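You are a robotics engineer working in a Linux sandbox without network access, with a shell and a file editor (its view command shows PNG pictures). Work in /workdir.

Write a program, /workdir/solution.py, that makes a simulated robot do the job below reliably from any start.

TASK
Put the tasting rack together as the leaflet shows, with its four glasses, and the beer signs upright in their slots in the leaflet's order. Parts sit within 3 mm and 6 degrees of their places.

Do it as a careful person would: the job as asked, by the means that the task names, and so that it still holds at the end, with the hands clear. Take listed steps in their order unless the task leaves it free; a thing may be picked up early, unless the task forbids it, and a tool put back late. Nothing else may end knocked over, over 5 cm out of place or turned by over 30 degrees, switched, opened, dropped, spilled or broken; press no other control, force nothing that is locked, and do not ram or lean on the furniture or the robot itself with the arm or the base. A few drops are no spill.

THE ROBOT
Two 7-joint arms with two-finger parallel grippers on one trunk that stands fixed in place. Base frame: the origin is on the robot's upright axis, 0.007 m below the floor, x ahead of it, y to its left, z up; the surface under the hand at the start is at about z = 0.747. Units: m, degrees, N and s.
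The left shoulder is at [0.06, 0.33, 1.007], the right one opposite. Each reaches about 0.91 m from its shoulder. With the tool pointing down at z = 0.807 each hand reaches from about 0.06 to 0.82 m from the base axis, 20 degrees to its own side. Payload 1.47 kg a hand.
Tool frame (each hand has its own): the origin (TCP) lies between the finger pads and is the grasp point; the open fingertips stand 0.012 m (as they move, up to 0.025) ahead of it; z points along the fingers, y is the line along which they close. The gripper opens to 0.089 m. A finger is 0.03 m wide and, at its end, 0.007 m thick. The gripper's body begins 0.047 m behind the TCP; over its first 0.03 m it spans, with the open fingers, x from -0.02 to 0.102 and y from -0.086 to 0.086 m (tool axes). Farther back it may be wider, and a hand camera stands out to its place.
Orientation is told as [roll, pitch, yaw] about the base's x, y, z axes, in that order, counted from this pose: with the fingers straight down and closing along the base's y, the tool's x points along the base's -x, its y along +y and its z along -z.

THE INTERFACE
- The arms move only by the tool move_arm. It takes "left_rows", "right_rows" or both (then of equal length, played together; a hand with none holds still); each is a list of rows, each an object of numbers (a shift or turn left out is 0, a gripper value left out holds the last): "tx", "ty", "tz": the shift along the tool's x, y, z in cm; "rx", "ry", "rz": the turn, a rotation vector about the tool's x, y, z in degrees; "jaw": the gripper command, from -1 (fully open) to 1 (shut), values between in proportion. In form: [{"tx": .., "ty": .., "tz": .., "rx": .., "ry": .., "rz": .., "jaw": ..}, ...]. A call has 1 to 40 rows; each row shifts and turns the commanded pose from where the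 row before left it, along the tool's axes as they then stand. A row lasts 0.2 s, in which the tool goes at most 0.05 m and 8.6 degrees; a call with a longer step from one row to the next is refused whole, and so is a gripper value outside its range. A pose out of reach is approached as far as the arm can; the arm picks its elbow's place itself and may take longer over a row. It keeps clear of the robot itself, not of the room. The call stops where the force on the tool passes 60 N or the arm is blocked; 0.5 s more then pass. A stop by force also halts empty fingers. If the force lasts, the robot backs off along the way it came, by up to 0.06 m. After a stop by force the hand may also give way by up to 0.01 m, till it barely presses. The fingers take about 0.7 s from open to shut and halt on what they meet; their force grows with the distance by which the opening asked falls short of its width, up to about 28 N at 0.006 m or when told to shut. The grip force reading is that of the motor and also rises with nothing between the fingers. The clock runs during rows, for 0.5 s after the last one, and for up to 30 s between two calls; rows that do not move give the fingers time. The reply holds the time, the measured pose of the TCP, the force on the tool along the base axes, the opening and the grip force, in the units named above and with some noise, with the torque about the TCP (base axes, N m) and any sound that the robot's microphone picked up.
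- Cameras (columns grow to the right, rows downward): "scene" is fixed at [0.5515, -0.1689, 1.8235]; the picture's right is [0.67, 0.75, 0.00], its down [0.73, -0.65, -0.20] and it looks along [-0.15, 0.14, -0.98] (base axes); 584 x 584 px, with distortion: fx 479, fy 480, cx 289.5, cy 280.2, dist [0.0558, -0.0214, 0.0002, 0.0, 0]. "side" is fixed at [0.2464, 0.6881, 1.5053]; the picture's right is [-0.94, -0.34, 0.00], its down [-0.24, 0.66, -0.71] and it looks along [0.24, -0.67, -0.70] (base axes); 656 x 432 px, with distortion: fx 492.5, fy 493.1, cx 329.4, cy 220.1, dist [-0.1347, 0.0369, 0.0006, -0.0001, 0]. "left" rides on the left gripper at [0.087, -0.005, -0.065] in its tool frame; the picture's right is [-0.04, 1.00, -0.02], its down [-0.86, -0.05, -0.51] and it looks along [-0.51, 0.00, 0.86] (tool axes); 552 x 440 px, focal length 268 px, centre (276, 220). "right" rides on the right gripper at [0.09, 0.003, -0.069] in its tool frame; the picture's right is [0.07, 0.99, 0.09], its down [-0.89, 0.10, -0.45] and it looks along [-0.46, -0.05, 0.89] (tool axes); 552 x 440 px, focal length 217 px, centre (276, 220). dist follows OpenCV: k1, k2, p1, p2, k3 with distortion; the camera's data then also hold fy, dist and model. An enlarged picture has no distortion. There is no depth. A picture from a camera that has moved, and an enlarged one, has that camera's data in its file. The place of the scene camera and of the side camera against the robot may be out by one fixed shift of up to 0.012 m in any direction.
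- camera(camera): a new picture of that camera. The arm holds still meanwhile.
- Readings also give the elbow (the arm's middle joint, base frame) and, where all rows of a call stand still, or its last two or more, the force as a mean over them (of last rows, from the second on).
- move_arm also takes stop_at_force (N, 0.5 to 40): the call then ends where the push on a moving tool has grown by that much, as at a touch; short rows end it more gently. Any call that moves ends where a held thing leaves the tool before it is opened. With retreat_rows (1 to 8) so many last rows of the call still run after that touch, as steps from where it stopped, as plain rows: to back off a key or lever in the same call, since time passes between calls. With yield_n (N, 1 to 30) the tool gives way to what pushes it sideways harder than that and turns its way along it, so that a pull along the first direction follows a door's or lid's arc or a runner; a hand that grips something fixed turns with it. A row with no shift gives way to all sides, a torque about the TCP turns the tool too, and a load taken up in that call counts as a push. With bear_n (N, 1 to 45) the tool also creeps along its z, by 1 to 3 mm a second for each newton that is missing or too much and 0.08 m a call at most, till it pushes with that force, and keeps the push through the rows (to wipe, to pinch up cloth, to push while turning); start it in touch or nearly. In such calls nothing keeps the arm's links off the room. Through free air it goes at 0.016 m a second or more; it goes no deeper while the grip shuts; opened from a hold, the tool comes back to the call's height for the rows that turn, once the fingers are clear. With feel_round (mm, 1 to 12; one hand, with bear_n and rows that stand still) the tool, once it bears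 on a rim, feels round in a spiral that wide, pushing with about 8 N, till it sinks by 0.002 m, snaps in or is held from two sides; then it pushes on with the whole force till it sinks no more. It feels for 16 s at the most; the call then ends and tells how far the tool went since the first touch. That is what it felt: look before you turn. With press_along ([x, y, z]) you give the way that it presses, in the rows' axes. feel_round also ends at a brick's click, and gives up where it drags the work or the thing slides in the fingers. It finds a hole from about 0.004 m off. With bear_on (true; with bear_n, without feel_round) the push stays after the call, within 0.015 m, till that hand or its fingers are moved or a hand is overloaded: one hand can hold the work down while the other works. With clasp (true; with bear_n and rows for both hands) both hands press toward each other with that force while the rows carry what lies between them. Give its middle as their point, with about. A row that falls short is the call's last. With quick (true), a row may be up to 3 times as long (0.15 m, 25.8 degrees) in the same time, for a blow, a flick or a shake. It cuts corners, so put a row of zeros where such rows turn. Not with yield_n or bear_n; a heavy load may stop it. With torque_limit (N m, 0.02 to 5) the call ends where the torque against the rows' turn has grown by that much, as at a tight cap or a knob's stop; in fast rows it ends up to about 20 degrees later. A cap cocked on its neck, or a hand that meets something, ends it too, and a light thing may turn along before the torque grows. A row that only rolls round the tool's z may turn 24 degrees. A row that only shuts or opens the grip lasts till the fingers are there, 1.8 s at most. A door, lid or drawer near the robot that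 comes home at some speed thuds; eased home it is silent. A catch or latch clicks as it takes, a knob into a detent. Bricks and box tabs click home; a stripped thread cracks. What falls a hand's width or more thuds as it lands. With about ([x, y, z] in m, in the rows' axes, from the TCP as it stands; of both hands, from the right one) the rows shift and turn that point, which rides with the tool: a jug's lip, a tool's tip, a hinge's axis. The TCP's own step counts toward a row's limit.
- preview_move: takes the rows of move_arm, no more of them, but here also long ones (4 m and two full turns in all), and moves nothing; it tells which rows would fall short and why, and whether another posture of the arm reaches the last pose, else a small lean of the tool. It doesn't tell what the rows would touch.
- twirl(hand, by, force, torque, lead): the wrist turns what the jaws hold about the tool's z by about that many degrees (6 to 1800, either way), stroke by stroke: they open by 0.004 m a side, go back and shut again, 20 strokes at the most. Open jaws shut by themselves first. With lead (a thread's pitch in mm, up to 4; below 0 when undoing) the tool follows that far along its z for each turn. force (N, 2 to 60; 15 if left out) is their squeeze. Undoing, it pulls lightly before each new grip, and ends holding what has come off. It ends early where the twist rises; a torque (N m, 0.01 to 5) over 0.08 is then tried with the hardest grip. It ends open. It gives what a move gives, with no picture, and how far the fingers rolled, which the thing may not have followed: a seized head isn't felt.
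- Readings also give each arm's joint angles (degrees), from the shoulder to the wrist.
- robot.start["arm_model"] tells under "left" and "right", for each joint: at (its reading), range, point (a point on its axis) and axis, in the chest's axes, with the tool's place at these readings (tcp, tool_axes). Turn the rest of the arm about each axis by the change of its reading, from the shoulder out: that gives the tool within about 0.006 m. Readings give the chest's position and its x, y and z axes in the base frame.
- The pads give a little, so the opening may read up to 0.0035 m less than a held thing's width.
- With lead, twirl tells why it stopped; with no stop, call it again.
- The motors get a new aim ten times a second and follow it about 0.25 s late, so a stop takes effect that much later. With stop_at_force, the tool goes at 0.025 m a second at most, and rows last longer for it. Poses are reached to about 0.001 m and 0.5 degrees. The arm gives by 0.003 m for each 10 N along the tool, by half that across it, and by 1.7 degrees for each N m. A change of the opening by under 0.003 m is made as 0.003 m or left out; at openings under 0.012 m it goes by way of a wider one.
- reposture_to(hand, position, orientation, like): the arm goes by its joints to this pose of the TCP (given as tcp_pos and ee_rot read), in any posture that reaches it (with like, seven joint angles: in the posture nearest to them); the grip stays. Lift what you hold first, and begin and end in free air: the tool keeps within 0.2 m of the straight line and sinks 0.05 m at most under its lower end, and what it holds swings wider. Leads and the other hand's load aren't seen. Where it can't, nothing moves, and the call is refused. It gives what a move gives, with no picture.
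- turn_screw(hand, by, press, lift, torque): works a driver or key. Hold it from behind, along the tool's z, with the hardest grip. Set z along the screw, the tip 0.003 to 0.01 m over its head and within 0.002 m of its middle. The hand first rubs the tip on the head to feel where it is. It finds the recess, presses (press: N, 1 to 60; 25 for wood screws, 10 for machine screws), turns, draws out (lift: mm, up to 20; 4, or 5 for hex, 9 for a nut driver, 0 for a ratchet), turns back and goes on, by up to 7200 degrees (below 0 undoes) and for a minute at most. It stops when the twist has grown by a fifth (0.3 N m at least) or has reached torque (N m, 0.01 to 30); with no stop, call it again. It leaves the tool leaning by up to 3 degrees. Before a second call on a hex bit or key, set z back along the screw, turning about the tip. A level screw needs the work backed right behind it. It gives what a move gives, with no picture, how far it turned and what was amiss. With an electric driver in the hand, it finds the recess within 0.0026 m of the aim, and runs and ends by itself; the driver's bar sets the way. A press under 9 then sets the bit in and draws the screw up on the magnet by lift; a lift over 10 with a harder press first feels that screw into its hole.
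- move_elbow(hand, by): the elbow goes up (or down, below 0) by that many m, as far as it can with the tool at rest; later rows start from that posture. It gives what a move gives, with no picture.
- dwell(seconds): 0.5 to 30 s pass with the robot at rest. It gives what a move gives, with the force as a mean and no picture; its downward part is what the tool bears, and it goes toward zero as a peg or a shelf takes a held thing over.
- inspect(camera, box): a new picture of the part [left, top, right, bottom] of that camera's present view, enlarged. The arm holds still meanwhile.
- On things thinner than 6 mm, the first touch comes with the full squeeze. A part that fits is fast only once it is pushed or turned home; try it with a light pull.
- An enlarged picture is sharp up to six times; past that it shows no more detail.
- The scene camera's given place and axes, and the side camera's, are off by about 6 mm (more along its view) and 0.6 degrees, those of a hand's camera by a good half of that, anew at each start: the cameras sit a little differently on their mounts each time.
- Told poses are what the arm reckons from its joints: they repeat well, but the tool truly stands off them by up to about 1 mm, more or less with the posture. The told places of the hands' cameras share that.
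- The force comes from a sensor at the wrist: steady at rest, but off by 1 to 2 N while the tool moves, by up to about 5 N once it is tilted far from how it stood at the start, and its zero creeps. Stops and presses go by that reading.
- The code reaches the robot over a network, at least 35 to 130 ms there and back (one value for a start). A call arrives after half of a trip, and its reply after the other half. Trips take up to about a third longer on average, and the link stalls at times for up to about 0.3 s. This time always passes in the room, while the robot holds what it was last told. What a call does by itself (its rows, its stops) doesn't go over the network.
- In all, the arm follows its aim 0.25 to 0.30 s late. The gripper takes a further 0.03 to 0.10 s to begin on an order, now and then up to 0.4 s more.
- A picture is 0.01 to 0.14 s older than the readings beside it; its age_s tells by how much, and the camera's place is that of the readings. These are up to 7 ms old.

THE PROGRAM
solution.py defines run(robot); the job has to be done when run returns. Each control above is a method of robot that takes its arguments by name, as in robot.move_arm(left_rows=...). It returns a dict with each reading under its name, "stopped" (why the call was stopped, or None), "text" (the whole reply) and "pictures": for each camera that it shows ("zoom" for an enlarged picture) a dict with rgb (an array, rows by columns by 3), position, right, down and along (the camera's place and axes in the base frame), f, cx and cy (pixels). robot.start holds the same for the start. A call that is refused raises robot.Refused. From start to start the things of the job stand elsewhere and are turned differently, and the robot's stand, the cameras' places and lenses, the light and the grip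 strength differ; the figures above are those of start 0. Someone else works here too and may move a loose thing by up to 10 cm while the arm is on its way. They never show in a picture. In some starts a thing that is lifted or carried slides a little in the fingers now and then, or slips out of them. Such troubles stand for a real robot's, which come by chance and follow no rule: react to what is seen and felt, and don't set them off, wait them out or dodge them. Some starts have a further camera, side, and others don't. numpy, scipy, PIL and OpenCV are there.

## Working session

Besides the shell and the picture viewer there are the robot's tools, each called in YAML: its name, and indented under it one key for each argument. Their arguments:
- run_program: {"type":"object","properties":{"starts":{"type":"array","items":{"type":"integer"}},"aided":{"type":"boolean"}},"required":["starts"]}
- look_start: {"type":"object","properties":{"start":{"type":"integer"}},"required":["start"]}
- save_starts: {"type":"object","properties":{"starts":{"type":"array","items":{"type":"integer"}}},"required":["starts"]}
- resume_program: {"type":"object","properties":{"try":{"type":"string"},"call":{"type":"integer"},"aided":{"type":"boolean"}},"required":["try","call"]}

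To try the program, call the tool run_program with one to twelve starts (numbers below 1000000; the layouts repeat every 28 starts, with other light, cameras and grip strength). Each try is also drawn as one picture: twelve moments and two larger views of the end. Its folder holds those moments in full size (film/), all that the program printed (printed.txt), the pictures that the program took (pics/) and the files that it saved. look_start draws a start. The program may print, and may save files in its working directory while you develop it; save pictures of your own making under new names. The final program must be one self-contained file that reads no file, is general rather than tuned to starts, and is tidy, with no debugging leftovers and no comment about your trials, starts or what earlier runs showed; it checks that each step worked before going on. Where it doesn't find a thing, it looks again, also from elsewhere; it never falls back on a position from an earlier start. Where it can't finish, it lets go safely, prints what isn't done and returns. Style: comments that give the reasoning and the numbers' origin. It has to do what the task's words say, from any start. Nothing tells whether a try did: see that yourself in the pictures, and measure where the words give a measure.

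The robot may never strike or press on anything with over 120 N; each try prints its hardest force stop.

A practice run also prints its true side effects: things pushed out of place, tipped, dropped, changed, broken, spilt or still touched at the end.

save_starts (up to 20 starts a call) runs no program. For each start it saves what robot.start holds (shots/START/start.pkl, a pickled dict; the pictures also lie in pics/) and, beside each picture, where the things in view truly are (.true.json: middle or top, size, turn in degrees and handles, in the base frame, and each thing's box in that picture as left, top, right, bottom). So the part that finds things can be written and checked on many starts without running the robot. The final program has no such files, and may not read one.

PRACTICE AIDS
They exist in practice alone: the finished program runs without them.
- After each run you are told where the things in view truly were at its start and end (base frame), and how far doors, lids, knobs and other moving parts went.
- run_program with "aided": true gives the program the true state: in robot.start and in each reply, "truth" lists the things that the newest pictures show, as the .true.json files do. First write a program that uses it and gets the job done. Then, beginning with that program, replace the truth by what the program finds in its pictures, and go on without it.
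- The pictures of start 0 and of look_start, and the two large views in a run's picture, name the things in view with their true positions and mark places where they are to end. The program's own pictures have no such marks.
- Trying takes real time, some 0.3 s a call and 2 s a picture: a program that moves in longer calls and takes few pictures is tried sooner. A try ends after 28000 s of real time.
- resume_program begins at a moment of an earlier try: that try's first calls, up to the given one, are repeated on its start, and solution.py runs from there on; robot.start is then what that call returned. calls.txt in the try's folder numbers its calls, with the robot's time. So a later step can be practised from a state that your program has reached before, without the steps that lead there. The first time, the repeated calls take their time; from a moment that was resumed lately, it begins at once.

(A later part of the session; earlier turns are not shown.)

run_program:
  starts: [280,281,282,283,284,285,286,287,288,289,290,291]

```text
start 280: the program ran to its end; ended at 465 s after 240 calls; force stops 0; side effects: none; picture: runs/031_start280/film.png
truly, at the start (base frame, m): tasting paddle middle [0.46, -0.058, 0.756], turned -108.0 degrees; rack upright middle [0.407, -0.436, 0.786], turned 94.0 degrees; rack upright middle [0.509, -0.429, 0.786], turned 92.0 degrees; glass rail middle [0.635, -0.054, 0.764], turned -95.0 degrees; tasting glass middle [0.34, 0.001, 0.794], turned 124.0 degrees; tasting glass middle [0.396, 0.334, 0.794], turned 171.0 degrees; tasting glass middle [0.399, 0.172, 0.794], turned -103.0 degrees; tasting glass middle [0.667, 0.391, 0.794], turned 123.0 degrees; red beer sign middle [0.426, -0.352, 0.777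], turned 94.0 degrees; green beer sign middle [0.373, -0.355, 0.777], turned 94.0 degrees; yellow beer sign middle [0.479, -0.348, 0.777], turned 94.0 degrees; black beer sign middle [0.533, -0.345, 0.777], turned 94.0 degrees; wooden rest middle [0.613, -0.017, 0.752], turned -110.0 degrees; slotted block middle [0.455, -0.386, 0.756], turned -86.0 degrees
truly, at the end (base frame, m): tasting paddle middle [0.461, -0.057, 0.756], turned -108.0 degrees; rack upright middle [0.541, 0.118, 0.786], turned 72.0 degrees; rack upright middle [0.447, -0.167, 0.786], turned 71.0 degrees; glass rail middle [0.494, -0.025, 0.812], turned -108.0 degrees; tasting glass middle [0.461, -0.123, 0.813], turned 132.0 degrees; tasting glass middle [0.505, 0.007, 0.813], turned 178.0 degrees; tasting glass middle [0.482, -0.058, 0.813], turned -91.0 degrees; tasting glass middle [0.526, 0.071, 0.813], turned 135.0 degrees; red beer sign middle [0.471, 0.091, 0.777], turned 72.0 degrees; green beer sign middle [0.45, 0.026, 0.777], turned 72.0 degrees; yellow beer sign middle [0.429, -0.038, 0.777], turned 72.0 degrees; black beer sign middle [0.408, -0.103, 0.777], turned 72.0 degrees; wooden rest middle [0.614, -0.017, 0.752], turned -110.0 degrees; rack leaflet middle [0.821, -0.102, 0.89], turned -99.0 degrees; slotted block middle [0.455, -0.386, 0.756], turned -86.0 degrees
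The rack is complete.

start 281: the program ran to its end; ended at 465 s after 241 calls; force stops 0; side effects: none; picture: runs/031_start281/film.png
truly, at the start (base frame, m): tasting paddle middle [0.45, 0.063, 0.749], turned 81.0 degrees; rack upright middle [0.385, -0.348, 0.779], turned 86.0 degrees; rack upright middle [0.487, -0.355, 0.779], turned 86.0 degrees; glass rail middle [0.579, 0.124, 0.758], turned 107.0 degrees; tasting glass middle [0.287, 0.117, 0.787], turned -171.0 degrees; tasting glass middle [0.489, 0.472, 0.787], turned 28.0 degrees; tasting glass middle [0.391, 0.385, 0.787], turned 105.0 degrees; tasting glass middle [0.632, 0.336, 0.787], turned -2.0 degrees; red beer sign middle [0.416, -0.268, 0.771], turned 86.0 degrees; green beer sign middle [0.363, -0.264, 0.771], turned 86.0 degrees; yellow beer sign middle [0.521, -0.276, 0.771], turned -94.0 degrees; black beer sign middle [0.468, -0.272, 0.771], turned -94.0 degrees; wooden rest middle [0.577, 0.102, 0.746], turned -99.0 degrees; slotted block middle [0.439, -0.306, 0.749], turned -94.0 degrees
truly, at the end (base frame, m): tasting paddle middle [0.45, 0.063, 0.749], turned 81.0 degrees; rack upright middle [0.4, -0.121, 0.779], turned 80.0 degrees; rack upright middle [0.448, 0.173, 0.779], turned 81.0 degrees; glass rail middle [0.424, 0.026, 0.805], turned 81.0 degrees; tasting glass middle [0.42, -0.008, 0.805], turned -176.0 degrees; tasting glass middle [0.43, 0.059, 0.805], turned 19.0 degrees; tasting glass middle [0.407, -0.075, 0.805], turned 97.0 degrees; tasting glass middle [0.44, 0.125, 0.805], turned -8.0 degrees; red beer sign middle [0.464, -0.083, 0.771], turned 81.0 degrees; green beer sign middle [0.475, -0.016, 0.771], turned 81.0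 degrees; yellow beer sign middle [0.486, 0.05, 0.771], turned -99.0 degrees; black beer sign middle [0.496, 0.117, 0.771], turned -98.0 degrees; slotted block middle [0.439, -0.306, 0.749], turned -94.0 degrees; rack leaflet middle [0.777, -0.019, 0.867], turned -85.0 degrees; wooden rest middle [0.577, 0.102, 0.746], turned -99.0 degrees
The rack is complete.

start 282: the program ran to its end; ended at 469 s after 258 calls; force stops 0; side effects: none; picture: runs/031_start282/film.png
truly, at the start (base frame, m): tasting paddle middle [0.465, 0.016, 0.75], turned 91.0 degrees; rack upright middle [0.479, -0.383, 0.779], turned 53.0 degrees; rack upright middle [0.558, -0.441, 0.779], turned 53.0 degrees; glass rail middle [0.688, -0.043, 0.759], turned -80.0 degrees; tasting glass middle [0.483, 0.257, 0.787], turned -97.0 degrees; tasting glass middle [0.37, 0.328, 0.787], turned 50.0 degrees; tasting glass middle [0.675, 0.312, 0.787], turned -39.0 degrees; tasting glass middle [0.756, 0.211, 0.787], turned -140.0 degrees; red beer sign middle [0.627, -0.394, 0.771], turned 53.0 degrees; green beer sign middle [0.504, -0.303, 0.771], turned 53.0 degrees; yellow beer sign middle [0.586, -0.364, 0.771], turned 53.0 degrees; black beer sign middle [0.545, -0.333, 0.771], turned 53.0 degrees; slotted block middle [0.545, -0.376, 0.75], turned -127.0 degrees; wooden rest middle [0.681, -0.047, 0.747], turned -83.0 degrees
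truly, at the end (base frame, m): tasting paddle middle [0.466, 0.016, 0.75], turned 91.0 degrees; rack upright middle [0.451, -0.168, 0.779], turned 92.0 degrees; rack upright middle [0.444, 0.119, 0.779], turned 91.0 degrees; glass rail middle [0.448, -0.025, 0.804], turned -89.0 degrees; tasting glass middle [0.448, -0.057, 0.805], turned -95.0 degrees; tasting glass middle [0.45, -0.123, 0.805], turned -8.0 degrees; tasting glass middle [0.445, 0.072, 0.804], turned -37.0 degrees; tasting glass middle [0.447, 0.008, 0.805], turned -109.0 degrees; red beer sign middle [0.505, -0.121, 0.771], turned 91.0 degrees; green beer sign middle [0.504, -0.056, 0.771], turned 91.0 degrees; yellow beer sign middle [0.502, 0.01, 0.771], turned 91.0 degrees; black beer sign middle [0.5, 0.075, 0.771], turned 92.0 degrees; slotted block middle [0.545, -0.376, 0.75], turned -127.0 degrees; wooden rest middle [0.681, -0.047, 0.747], turned -83.0 degrees
Looking again: the glass is not where it should be.
The rack is complete.

start 283: the program ran to its end; ended at 624 s after 262 calls; force stops 0; side effects: none; picture: runs/031_start283/film.png
truly, at the start (base frame, m): tasting paddle middle [0.512, 0.086, 0.751], turned -100.0 degrees; rack upright middle [0.509, -0.377, 0.782], turned 100.0 degrees; rack upright middle [0.615, -0.359, 0.782], turned 100.0 degrees; glass rail middle [0.643, 0.06, 0.76], turned 82.0 degrees; tasting glass middle [0.47, 0.426, 0.79], turned -142.0 degrees; tasting glass middle [0.666, 0.393, 0.79], turned -121.0 degrees; tasting glass middle [0.799, 0.213, 0.79], turned 56.0 degrees; tasting glass middle [0.866, 0.368, 0.79], turned -154.0 degrees; yellow beer sign middle [0.63, -0.27, 0.773], turned 100.0 degrees; green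 beer sign middle [0.465, -0.298, 0.773], turned 100.0 degrees; red beer sign middle [0.52, -0.288, 0.773], turned -80.0 degrees; black beer sign middle [0.575, -0.279, 0.773], turned -80.0 degrees; slotted block middle [0.554, -0.321, 0.751], turned -80.0 degrees; wooden rest middle [0.654, 0.043, 0.747], turned -87.0 degrees; rack leaflet middle [0.861, -0.075, 0.885], turned -96.0 degrees
truly, at the end (base frame, m): tasting paddle middle [0.512, 0.086, 0.751], turned -100.0 degrees; rack upright middle [0.566, 0.279, 0.782], turned -100.0 degrees; rack upright middle [0.514, -0.03, 0.782], turned 80.0 degrees; glass rail middle [0.541, 0.125, 0.81], turned 80.0 degrees; tasting glass middle [0.47, 0.426, 0.79], turned -142.0 degrees; tasting glass middle [0.666, 0.393, 0.79], turned -121.0 degrees; tasting glass middle [0.799, 0.213, 0.79], turned 56.0 degrees; tasting glass middle [0.866, 0.368, 0.79], turned -154.0 degrees; yellow beer sign middle [0.498, 0.24, 0.773], turned -99.0 degrees; green beer sign middle [0.509, 0.167, 0.763], turned 76.0 degrees; red beer sign middle [0.475, 0.1, 0.773], turned -99.0 degrees; black beer sign middle [0.463, 0.03, 0.773], turned -99.0 degrees; wooden rest middle [0.654, 0.043, 0.747], turned -87.0 degrees
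Looking again: the sign did not come up.
Looking again: the sign slipped out of the fingers.
Looking again: the sign is not where it should be.
Looking again: the fingers met something on their way to the sign.
Looking again: no hand can bring the sign to its place.
Looking again: no hand can bring the sign to its place.
Looking again: no hand can bring the sign to its place.
Looking again: no hand can bring the sign to its place.
Looking again: no hand can bring the sign to its place.
Giving up: the sign could not be fitted.
Not in place: sign, glass, glass, glass, glass.

start 284: the program ran to its end; ended at 614 s after 304 calls; force stops 0; side effects: none; picture: runs/031_start284/film.png
truly, at the start (base frame, m): tasting paddle middle [0.5, 0.117, 0.755], turned -97.0 degrees; rack upright middle [0.426, -0.241, 0.784], turned 97.0 degrees; rack upright middle [0.523, -0.229, 0.784], turned 97.0 degrees; glass rail middle [0.666, -0.028, 0.765], turned 80.0 degrees; tasting glass middle [0.78, 0.4, 0.791], turned 33.0 degrees; tasting glass middle [0.421, 0.302, 0.791], turned 148.0 degrees; tasting glass middle [0.628, 0.244, 0.791], turned 103.0 degrees; tasting glass middle [0.649, 0.429, 0.791], turned 104.0 degrees; red beer sign middle [0.49, -0.155, 0.776], turned -83.0 degrees; green beer sign middle [0.541, -0.149, 0.776], turned -83.0 degrees; yellow beer sign middle [0.44, -0.161, 0.776], turned 97.0 degrees; black beer sign middle [0.39, -0.167, 0.776], turned 97.0 degrees; slotted block middle [0.469, -0.192, 0.755], turned -83.0 degrees; wooden rest middle [0.666, -0.028, 0.753], turned -100.0 degrees
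truly, at the end (base frame, m): tasting paddle middle [0.5, 0.116, 0.755], turned -97.0 degrees; rack upright middle [0.541, 0.294, 0.784], turned 83.0 degrees; rack upright middle [0.508, 0.012, 0.784], turned 83.0 degrees; glass rail middle [0.524, 0.153, 0.809], turned 83.0 degrees; tasting glass middle [0.536, 0.248, 0.809], turned -40.0 degrees; tasting glass middle [0.521, 0.12, 0.809], turned 137.0 degrees; tasting glass middle [0.513, 0.057, 0.809], turned 96.0 degrees; tasting glass middle [0.528, 0.184, 0.809], turned 98.0 degrees; red beer sign middle [0.482, 0.255, 0.776], turned -97.0 degrees; green beer sign middle [0.474, 0.191, 0.776], turned -97.0 degrees; yellow beer sign middle [0.466, 0.127, 0.776], turned 83.0 degrees; black beer sign middle [0.459, 0.063, 0.776], turned -97.0 degrees; wooden rest middle [0.666, -0.028, 0.753], turned -100.0 degrees; slotted block middle [0.47, -0.192, 0.755], turned -83.0 degrees; rack leaflet middle [0.853, 0.016, 0.871], turned -93.0 degrees
Looking again: the sign slipped out of the fingers.
The rack is complete.

start 285: the program ran to its end; ended at 451 s after 240 calls; force stops 0; side effects: none; picture: runs/031_start285/film.png
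truly, at the start (base frame, m): tasting paddle middle [0.463, -0.012, 0.743], turned -75.0 degrees; rack upright middle [0.584, -0.352, 0.772], turned 94.0 degrees; rack upright middle [0.682, -0.345, 0.772], turned 94.0 degrees; glass rail middle [0.649, -0.009, 0.749], turned 90.0 degrees; tasting glass middle [0.609, 0.29, 0.78], turned -39.0 degrees; tasting glass middle [0.293, 0.408, 0.78], turned -24.0 degrees; tasting glass middle [0.315, 0.226, 0.78], turned 78.0 degrees; tasting glass middle [0.469, 0.392, 0.78], turned -146.0 degrees; red beer sign middle [0.704, -0.265, 0.764], turned 94.0 degrees; green beer sign middle [0.602, -0.272, 0.764], turned -86.0 degrees; yellow beer sign middle [0.551, -0.275, 0.764], turned -86.0 degrees; black beer sign middle [0.653, -0.269, 0.764], turned 94.0 degrees; wooden rest middle [0.62, 0.018, 0.74], turned -88.0 degrees; rack leaflet middle [0.803, 0.132, 0.861], turned -85.0 degrees
truly, at the end (base frame, m): tasting paddle middle [0.463, -0.011, 0.743], turned -74.0 degrees; rack upright middle [0.432, 0.17, 0.772], turned 106.0 degrees; rack upright middle [0.51, -0.106, 0.772], turned 106.0 degrees; glass rail middle [0.472, 0.032, 0.797], turned 106.0 degrees; tasting glass middle [0.497, -0.062, 0.797], turned -55.0 degrees; tasting glass middle [0.446, 0.125, 0.797], turned 21.0 degrees; tasting glass middle [0.463, 0.062, 0.797], turned 33.0 degrees; tasting glass middle [0.48, 0.0, 0.797], turned -161.0 degrees; red beer sign middle [0.392, 0.111, 0.764], turned 106.0 degrees; green beer sign middle [0.409, 0.049, 0.764], turned -74.0 degrees; yellow beer sign middle [0.427, -0.014, 0.764], turned -74.0 degrees; black beer sign middle [0.445, -0.076, 0.764], turned 106.0 degrees; wooden rest middle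 [0.618, 0.018, 0.74], turned -86.0 degrees; rack leaflet middle [0.803, 0.132, 0.861], turned -85.0 degrees; slotted block middle [0.628, -0.305, 0.743], turned -86.0 degrees
The rack is complete.

start 286: the program ran to its end; ended at 486 s after 249 calls; force stops 0; side effects: none; picture: runs/031_start286/film.png
truly, at the start (base frame, m): tasting paddle middle [0.452, 0.122, 0.759], turned -89.0 degrees; rack upright middle [0.5, -0.246, 0.79], turned 64.0 degrees; rack upright middle [0.596, -0.289, 0.79], turned 66.0 degrees; glass rail middle [0.589, 0.151, 0.768], turned 106.0 degrees; tasting glass middle [0.392, 0.538, 0.798], turned 3.0 degrees; tasting glass middle [0.603, 0.387, 0.798], turned -52.0 degrees; tasting glass middle [0.503, 0.419, 0.798], turned -95.0 degrees; tasting glass middle [0.318, 0.338, 0.798], turned -77.0 degrees; red beer sign middle [0.507, -0.157, 0.781], turned 66.0 degrees; green beer sign middle [0.657, -0.223, 0.781], turned 66.0 degrees; yellow beer sign middle [0.557, -0.179, 0.781], turned -114.0 degrees; black beer sign middle [0.607, -0.201, 0.781], turned -114.0 degrees; slotted block middle [0.567, -0.224, 0.759], turned -114.0 degrees; wooden rest middle [0.597, 0.134, 0.756], turned -91.0 degrees; rack leaflet middle [0.815, 0.159, 0.891], turned -94.0 degrees
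truly, at the end (base frame, m): tasting paddle middle [0.453, 0.122, 0.759], turned -89.0 degrees; rack upright middle [0.471, 0.318, 0.79], turned 91.0 degrees; rack upright middle [0.475, 0.011, 0.79], turned 91.0 degrees; glass rail middle [0.473, 0.165, 0.817], turned 91.0 degrees; tasting glass middle [0.472, 0.268, 0.817], turned 4.0 degrees; tasting glass middle [0.473, 0.129, 0.817], turned -51.0 degrees; tasting glass middle [0.473, 0.198, 0.817], turned -94.0 degrees; tasting glass middle [0.475, 0.06, 0.817], turned -76.0 degrees; red beer sign middle [0.413, 0.268, 0.781], turned 91.0 degrees; green beer sign middle [0.413, 0.199, 0.781], turned 91.0 degrees; yellow beer sign middle [0.415, 0.13, 0.781], turned -90.0 degrees; black beer sign middle [0.416, 0.06, 0.781], turned -89.0 degrees; wooden rest middle [0.599, 0.134, 0.756], turned -91.0 degrees; slotted block middle [0.567, -0.224, 0.759], turned -114.0 degrees; rack leaflet middle [0.815, 0.159, 0.891], turned -94.0 degrees
The rack is complete.

start 287: the program ran to its end; ended at 870 s after 410 calls; force stops 0; side effects: none; picture: runs/031_start287/film.png
truly, at the start (base frame, m): tasting paddle middle [0.542, 0.134, 0.744], turned -80.0 degrees; rack upright middle [0.673, -0.269, 0.772], turned 123.0 degrees; rack upright middle [0.753, -0.216, 0.772], turned 123.0 degrees; glass rail middle [0.667, 0.081, 0.754], turned 81.0 degrees; tasting glass middle [0.451, 0.544, 0.78], turned -91.0 degrees; tasting glass middle [0.571, 0.482, 0.78], turned -173.0 degrees; tasting glass middle [0.419, 0.173, 0.78], turned 168.0 degrees; tasting glass middle [0.499, 0.368, 0.78], turned 23.0 degrees; red beer sign middle [0.65, -0.192, 0.764], turned 123.0 degrees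; green beer sign middle [0.608, -0.219, 0.764], turned 123.0 degrees; yellow beer sign middle [0.733, -0.137, 0.764], turned -57.0 degrees; black beer sign middle [0.692, -0.164, 0.764], turned -57.0 degrees; slotted block middle [0.689, -0.206, 0.744], turned -57.0 degrees; wooden rest middle [0.678, 0.083, 0.742], turned -80.0 degrees; rack leaflet middle [0.839, 0.254, 0.87], turned -76.0 degrees
truly, at the end (base frame, m): tasting paddle middle [0.542, 0.134, 0.744], turned -80.0 degrees; rack upright middle [0.531, 0.313, 0.772], turned 100.0 degrees; rack upright middle [0.579, 0.037, 0.772], turned 100.0 degrees; glass rail middle [0.555, 0.175, 0.797], turned 100.0 degrees; tasting glass middle [0.538, 0.268, 0.797], turned -81.0 degrees; tasting glass middle [0.56, 0.143, 0.797], turned -162.0 degrees; tasting glass middle [0.57, 0.08, 0.797], turned 179.0 degrees; tasting glass middle [0.55, 0.205, 0.797], turned 35.0 degrees; red beer sign middle [0.485, 0.259, 0.764], turned -80.0 degrees; green beer sign middle [0.497, 0.197, 0.764], turned 100.0 degrees; yellow beer sign middle [0.507, 0.134, 0.764], turned -81.0 degrees; black beer sign middle [0.518, 0.072, 0.764], turned -80.0 degrees; wooden rest middle [0.678, 0.083, 0.742], turned -80.0 degrees; slotted block middle [0.691, -0.205, 0.744], turned -56.0 degrees; rack leaflet middle [0.839, 0.254, 0.87], turned -76.0 degrees
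Looking again: the sign slipped out of the fingers.
Looking again: the fingers met something on their way to the sign.
Looking again: the fingers met something on their way to the sign.
Looking again: the paddle is not where it was.
Looking again: the glass is not where it should be.
The rack is complete.

start 288: the program ran to its end; ended at 480 s after 244 calls; force stops 0; side effects: none; picture: runs/031_start288/film.png
truly, at the start (base frame, m): tasting paddle middle [0.409, -0.033, 0.743], turned -84.0 degrees; rack upright middle [0.348, -0.466, 0.772], turned 110.0 degrees; rack upright middle [0.442, -0.431, 0.772], turned 110.0 degrees; glass rail middle [0.656, -0.203, 0.749], turned -79.0 degrees; tasting glass middle [0.432, 0.317, 0.781], turned 89.0 degrees; tasting glass middle [0.555, 0.243, 0.781], turned 21.0 degrees; tasting glass middle [0.607, 0.351, 0.781], turned 21.0 degrees; tasting glass middle [0.709, 0.165, 0.781], turned -105.0 degrees; red beer sign middle [0.343, -0.382, 0.764], turned 110.0 degrees; green beer sign middle [0.392, -0.364, 0.764], turned -70.0 degrees; yellow beer sign middle [0.294, -0.4, 0.764], turned -70.0 degrees; black beer sign middle [0.441, -0.347, 0.764], turned 110.0 degrees; slotted block middle [0.38, -0.406, 0.743], turned -70.0 degrees; wooden rest middle [0.619, -0.142, 0.741], turned -100.0 degrees
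truly, at the end (base frame, m): tasting paddle middle [0.409, -0.032, 0.743], turned -84.0 degrees; rack upright middle [0.41, 0.155, 0.772], turned 95.0 degrees; rack upright middle [0.44, -0.136, 0.772], turned 96.0 degrees; glass rail middle [0.425, 0.009, 0.798], turned -84.0 degrees; tasting glass middle [0.423, 0.042, 0.799], turned 94.0 degrees; tasting glass middle [0.417, 0.108, 0.799], turned 26.0 degrees; tasting glass middle [0.429, -0.025, 0.799], turned 26.0 degrees; tasting glass middle [0.435, -0.089, 0.799], turned -99.0 degrees; red beer sign middle [0.359, 0.103, 0.764], turned -84.0 degrees; green beer sign middle [0.366, 0.037, 0.764], turned -84.0 degrees; yellow beer sign middle [0.373, -0.028, 0.764], turned -84.0 degrees; black beer sign middle [0.379, -0.095, 0.764], turned 96.0 degrees; wooden rest middle [0.619, -0.142, 0.741], turned -100.0 degrees; rack leaflet middle [0.85, -0.125, 0.871], turned -95.0 degrees; slotted block middle [0.38, -0.406, 0.743], turned -70.0 degrees
The rack is complete.

start 289: the program ran to its end; ended at 512 s after 268 calls; force stops 0; side effects: none; picture: runs/031_start289/film.png
truly, at the start (base frame, m): tasting paddle middle [0.549, 0.047, 0.743], turned -83.0 degrees; rack upright middle [0.62, -0.327, 0.774], turned 99.0 degrees; rack upright middle [0.726, -0.311, 0.774], turned 99.0 degrees; glass rail middle [0.67, 0.066, 0.753], turned 93.0 degrees; tasting glass middle [0.537, 0.319, 0.783], turned 138.0 degrees; tasting glass middle [0.612, 0.372, 0.783], turned -149.0 degrees; tasting glass middle [0.406, 0.198, 0.783], turned 89.0 degrees; tasting glass middle [0.416, 0.345, 0.783], turned 126.0 degrees; red beer sign middle [0.632, -0.239, 0.766], turned 99.0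 degrees; green beer sign middle [0.687, -0.23, 0.766], turned 99.0 degrees; yellow beer sign middle [0.743, -0.221, 0.766], turned 99.0 degrees; black beer sign middle [0.577, -0.247, 0.766], turned 99.0 degrees; slotted block middle [0.666, -0.271, 0.743], turned -81.0 degrees; wooden rest middle [0.686, 0.076, 0.74], turned -77.0 degrees
truly, at the end (base frame, m): tasting paddle middle [0.549, 0.047, 0.743], turned -83.0 degrees; rack upright middle [0.547, 0.248, 0.774], turned 96.0 degrees; rack upright middle [0.583, -0.064, 0.774], turned 96.0 degrees; glass rail middle [0.565, 0.091, 0.802], turned 96.0 degrees; tasting glass middle [0.578, -0.013, 0.802], turned 145.0 degrees; tasting glass middle [0.57, 0.056, 0.802], turned -142.0 degrees; tasting glass middle [0.562, 0.126, 0.802], turned 95.0 degrees; tasting glass middle [0.554, 0.197, 0.802], turned 133.0 degrees; red beer sign middle [0.494, 0.19, 0.766], turned 97.0 degrees; green beer sign middle [0.502, 0.12, 0.766], turned 97.0 degrees; yellow beer sign middle [0.51, 0.05, 0.766], turned 97.0 degrees; black beer sign middle [0.518, -0.021, 0.766], turned 97.0 degrees; wooden rest middle [0.686, 0.076, 0.74], turned -77.0 degrees; rack leaflet middle [0.883, 0.194, 0.87], turned -92.0 degrees; slotted block middle [0.666, -0.272, 0.743], turned -81.0 degrees
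Looking again: the glass is not where it should be.
The rack is complete.

start 290: the program ran to its end; ended at 469 s after 243 calls; force stops 0; side effects: none; picture: runs/031_start290/film.png
truly, at the start (base frame, m): tasting paddle middle [0.514, 0.052, 0.743], turned -97.0 degrees; rack upright middle [0.397, -0.368, 0.774], turned 103.0 degrees; rack upright middle [0.5, -0.345, 0.774], turned 103.0 degrees; glass rail middle [0.653, 0.079, 0.753], turned 73.0 degrees; tasting glass middle [0.373, 0.165, 0.782], turned -114.0 degrees; tasting glass middle [0.474, 0.435, 0.782], turned 102.0 degrees; tasting glass middle [0.556, 0.348, 0.782], turned 66.0 degrees; tasting glass middle [0.674, 0.38, 0.782], turned -180.0 degrees; red beer sign middle [0.51, -0.256, 0.765], turned 103.0 degrees; green beer sign middle [0.35, -0.293, 0.765], turned 103.0 degrees; yellow beer sign middle [0.457, -0.268, 0.765], turned 103.0 degrees; black beer sign middle [0.403, -0.28, 0.765], turned 103.0 degrees; slotted block middle [0.438, -0.31, 0.743], turned -77.0 degrees; wooden rest middle [0.655, 0.064, 0.74], turned -94.0 degrees; rack leaflet middle [0.816, -0.02, 0.871], turned -100.0 degrees
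truly, at the end (base frame, m): tasting paddle middle [0.515, 0.054, 0.743], turned -97.0 degrees; rack upright middle [0.561, 0.245, 0.774], turned -97.0 degrees; rack upright middle [0.522, -0.058, 0.774], turned 83.0 degrees; glass rail middle [0.542, 0.093, 0.801], turned 83.0 degrees; tasting glass middle [0.528, -0.01, 0.801], turned -121.0 degrees; tasting glass middle [0.555, 0.195, 0.801], turned 94.0 degrees; tasting glass middle [0.538, 0.059, 0.801], turned 58.0 degrees; tasting glass middle [0.546, 0.127, 0.801], turned 173.0 degrees; red beer sign middle [0.496, 0.204, 0.765], turned 82.0 degrees; green beer sign middle [0.487, 0.136, 0.765], turned 83.0 degrees; yellow beer sign middle [0.479, 0.067, 0.765], turned 83.0 degrees; black beer sign middle [0.47, -0.002, 0.765], turned 82.0 degrees; rack leaflet middle [0.816, -0.02, 0.871], turned -100.0 degrees; wooden rest middle [0.655, 0.064, 0.74], turned -94.0 degrees; slotted block middle [0.439, -0.31, 0.743], turned -78.0 degrees
The rack is complete.

start 291: the program ran to its end; ended at 484 s after 264 calls; force stops 0; side effects: none; picture: runs/031_start291/film.png
truly, at the start (base frame, m): tasting paddle middle [0.544, 0.017, 0.753], turned -103.0 degrees; rack upright middle [0.536, -0.321, 0.781], turned -96.0 degrees; rack upright middle [0.629, -0.333, 0.781], turned 82.0 degrees; glass rail middle [0.715, 0.045, 0.762], turned 61.0 degrees; tasting glass middle [0.749, 0.264, 0.788], turned 130.0 degrees; tasting glass middle [0.547, 0.347, 0.788], turned -112.0 degrees; tasting glass middle [0.46, 0.227, 0.788], turned 25.0 degrees; tasting glass middle [0.65, 0.394, 0.788], turned 5.0 degrees; red beer sign middle [0.616, -0.256, 0.773], turned -98.0 degrees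; green beer sign middle [0.52, -0.243, 0.773], turned 82.0 degrees; yellow beer sign middle [0.568, -0.249, 0.773], turned 82.0 degrees; black beer sign middle [0.665, -0.262, 0.773], turned -98.0 degrees; slotted block middle [0.588, -0.285, 0.753], turned -98.0 degrees; wooden rest middle [0.691, 0.036, 0.751], turned -104.0 degrees
truly, at the end (base frame, m): tasting paddle middle [0.544, 0.017, 0.753], turned -103.0 degrees; rack upright middle [0.603, 0.182, 0.781], turned -104.0 degrees; rack upright middle [0.54, -0.083, 0.781], turned 77.0 degrees; glass rail middle [0.572, 0.049, 0.805], turned 77.0 degrees; tasting glass middle [0.579, 0.078, 0.805], turned 117.0 degrees; tasting glass middle [0.564, 0.018, 0.805], turned -126.0 degrees; tasting glass middle [0.549, -0.042, 0.805], turned 12.0 degrees; tasting glass middle [0.593, 0.138, 0.805], turned -8.0 degrees; red beer sign middle [0.542, 0.152, 0.773], turned -104.0 degrees; green beer sign middle [0.528, 0.092, 0.773], turned 76.0 degrees; yellow beer sign middle [0.513, 0.031, 0.773], turned 76.0 degrees; black beer sign middle [0.499, -0.029, 0.773], turned -103.0 degrees; wooden rest middle [0.69, 0.037, 0.751], turned -104.0 degrees; slotted block middle [0.588, -0.285, 0.753], turned -97.0 degrees; rack leaflet middle [0.923, 0.045, 0.886], turned -96.0 degrees
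Looking again: the fingers met something on their way to the glass.
The rack is complete.
```

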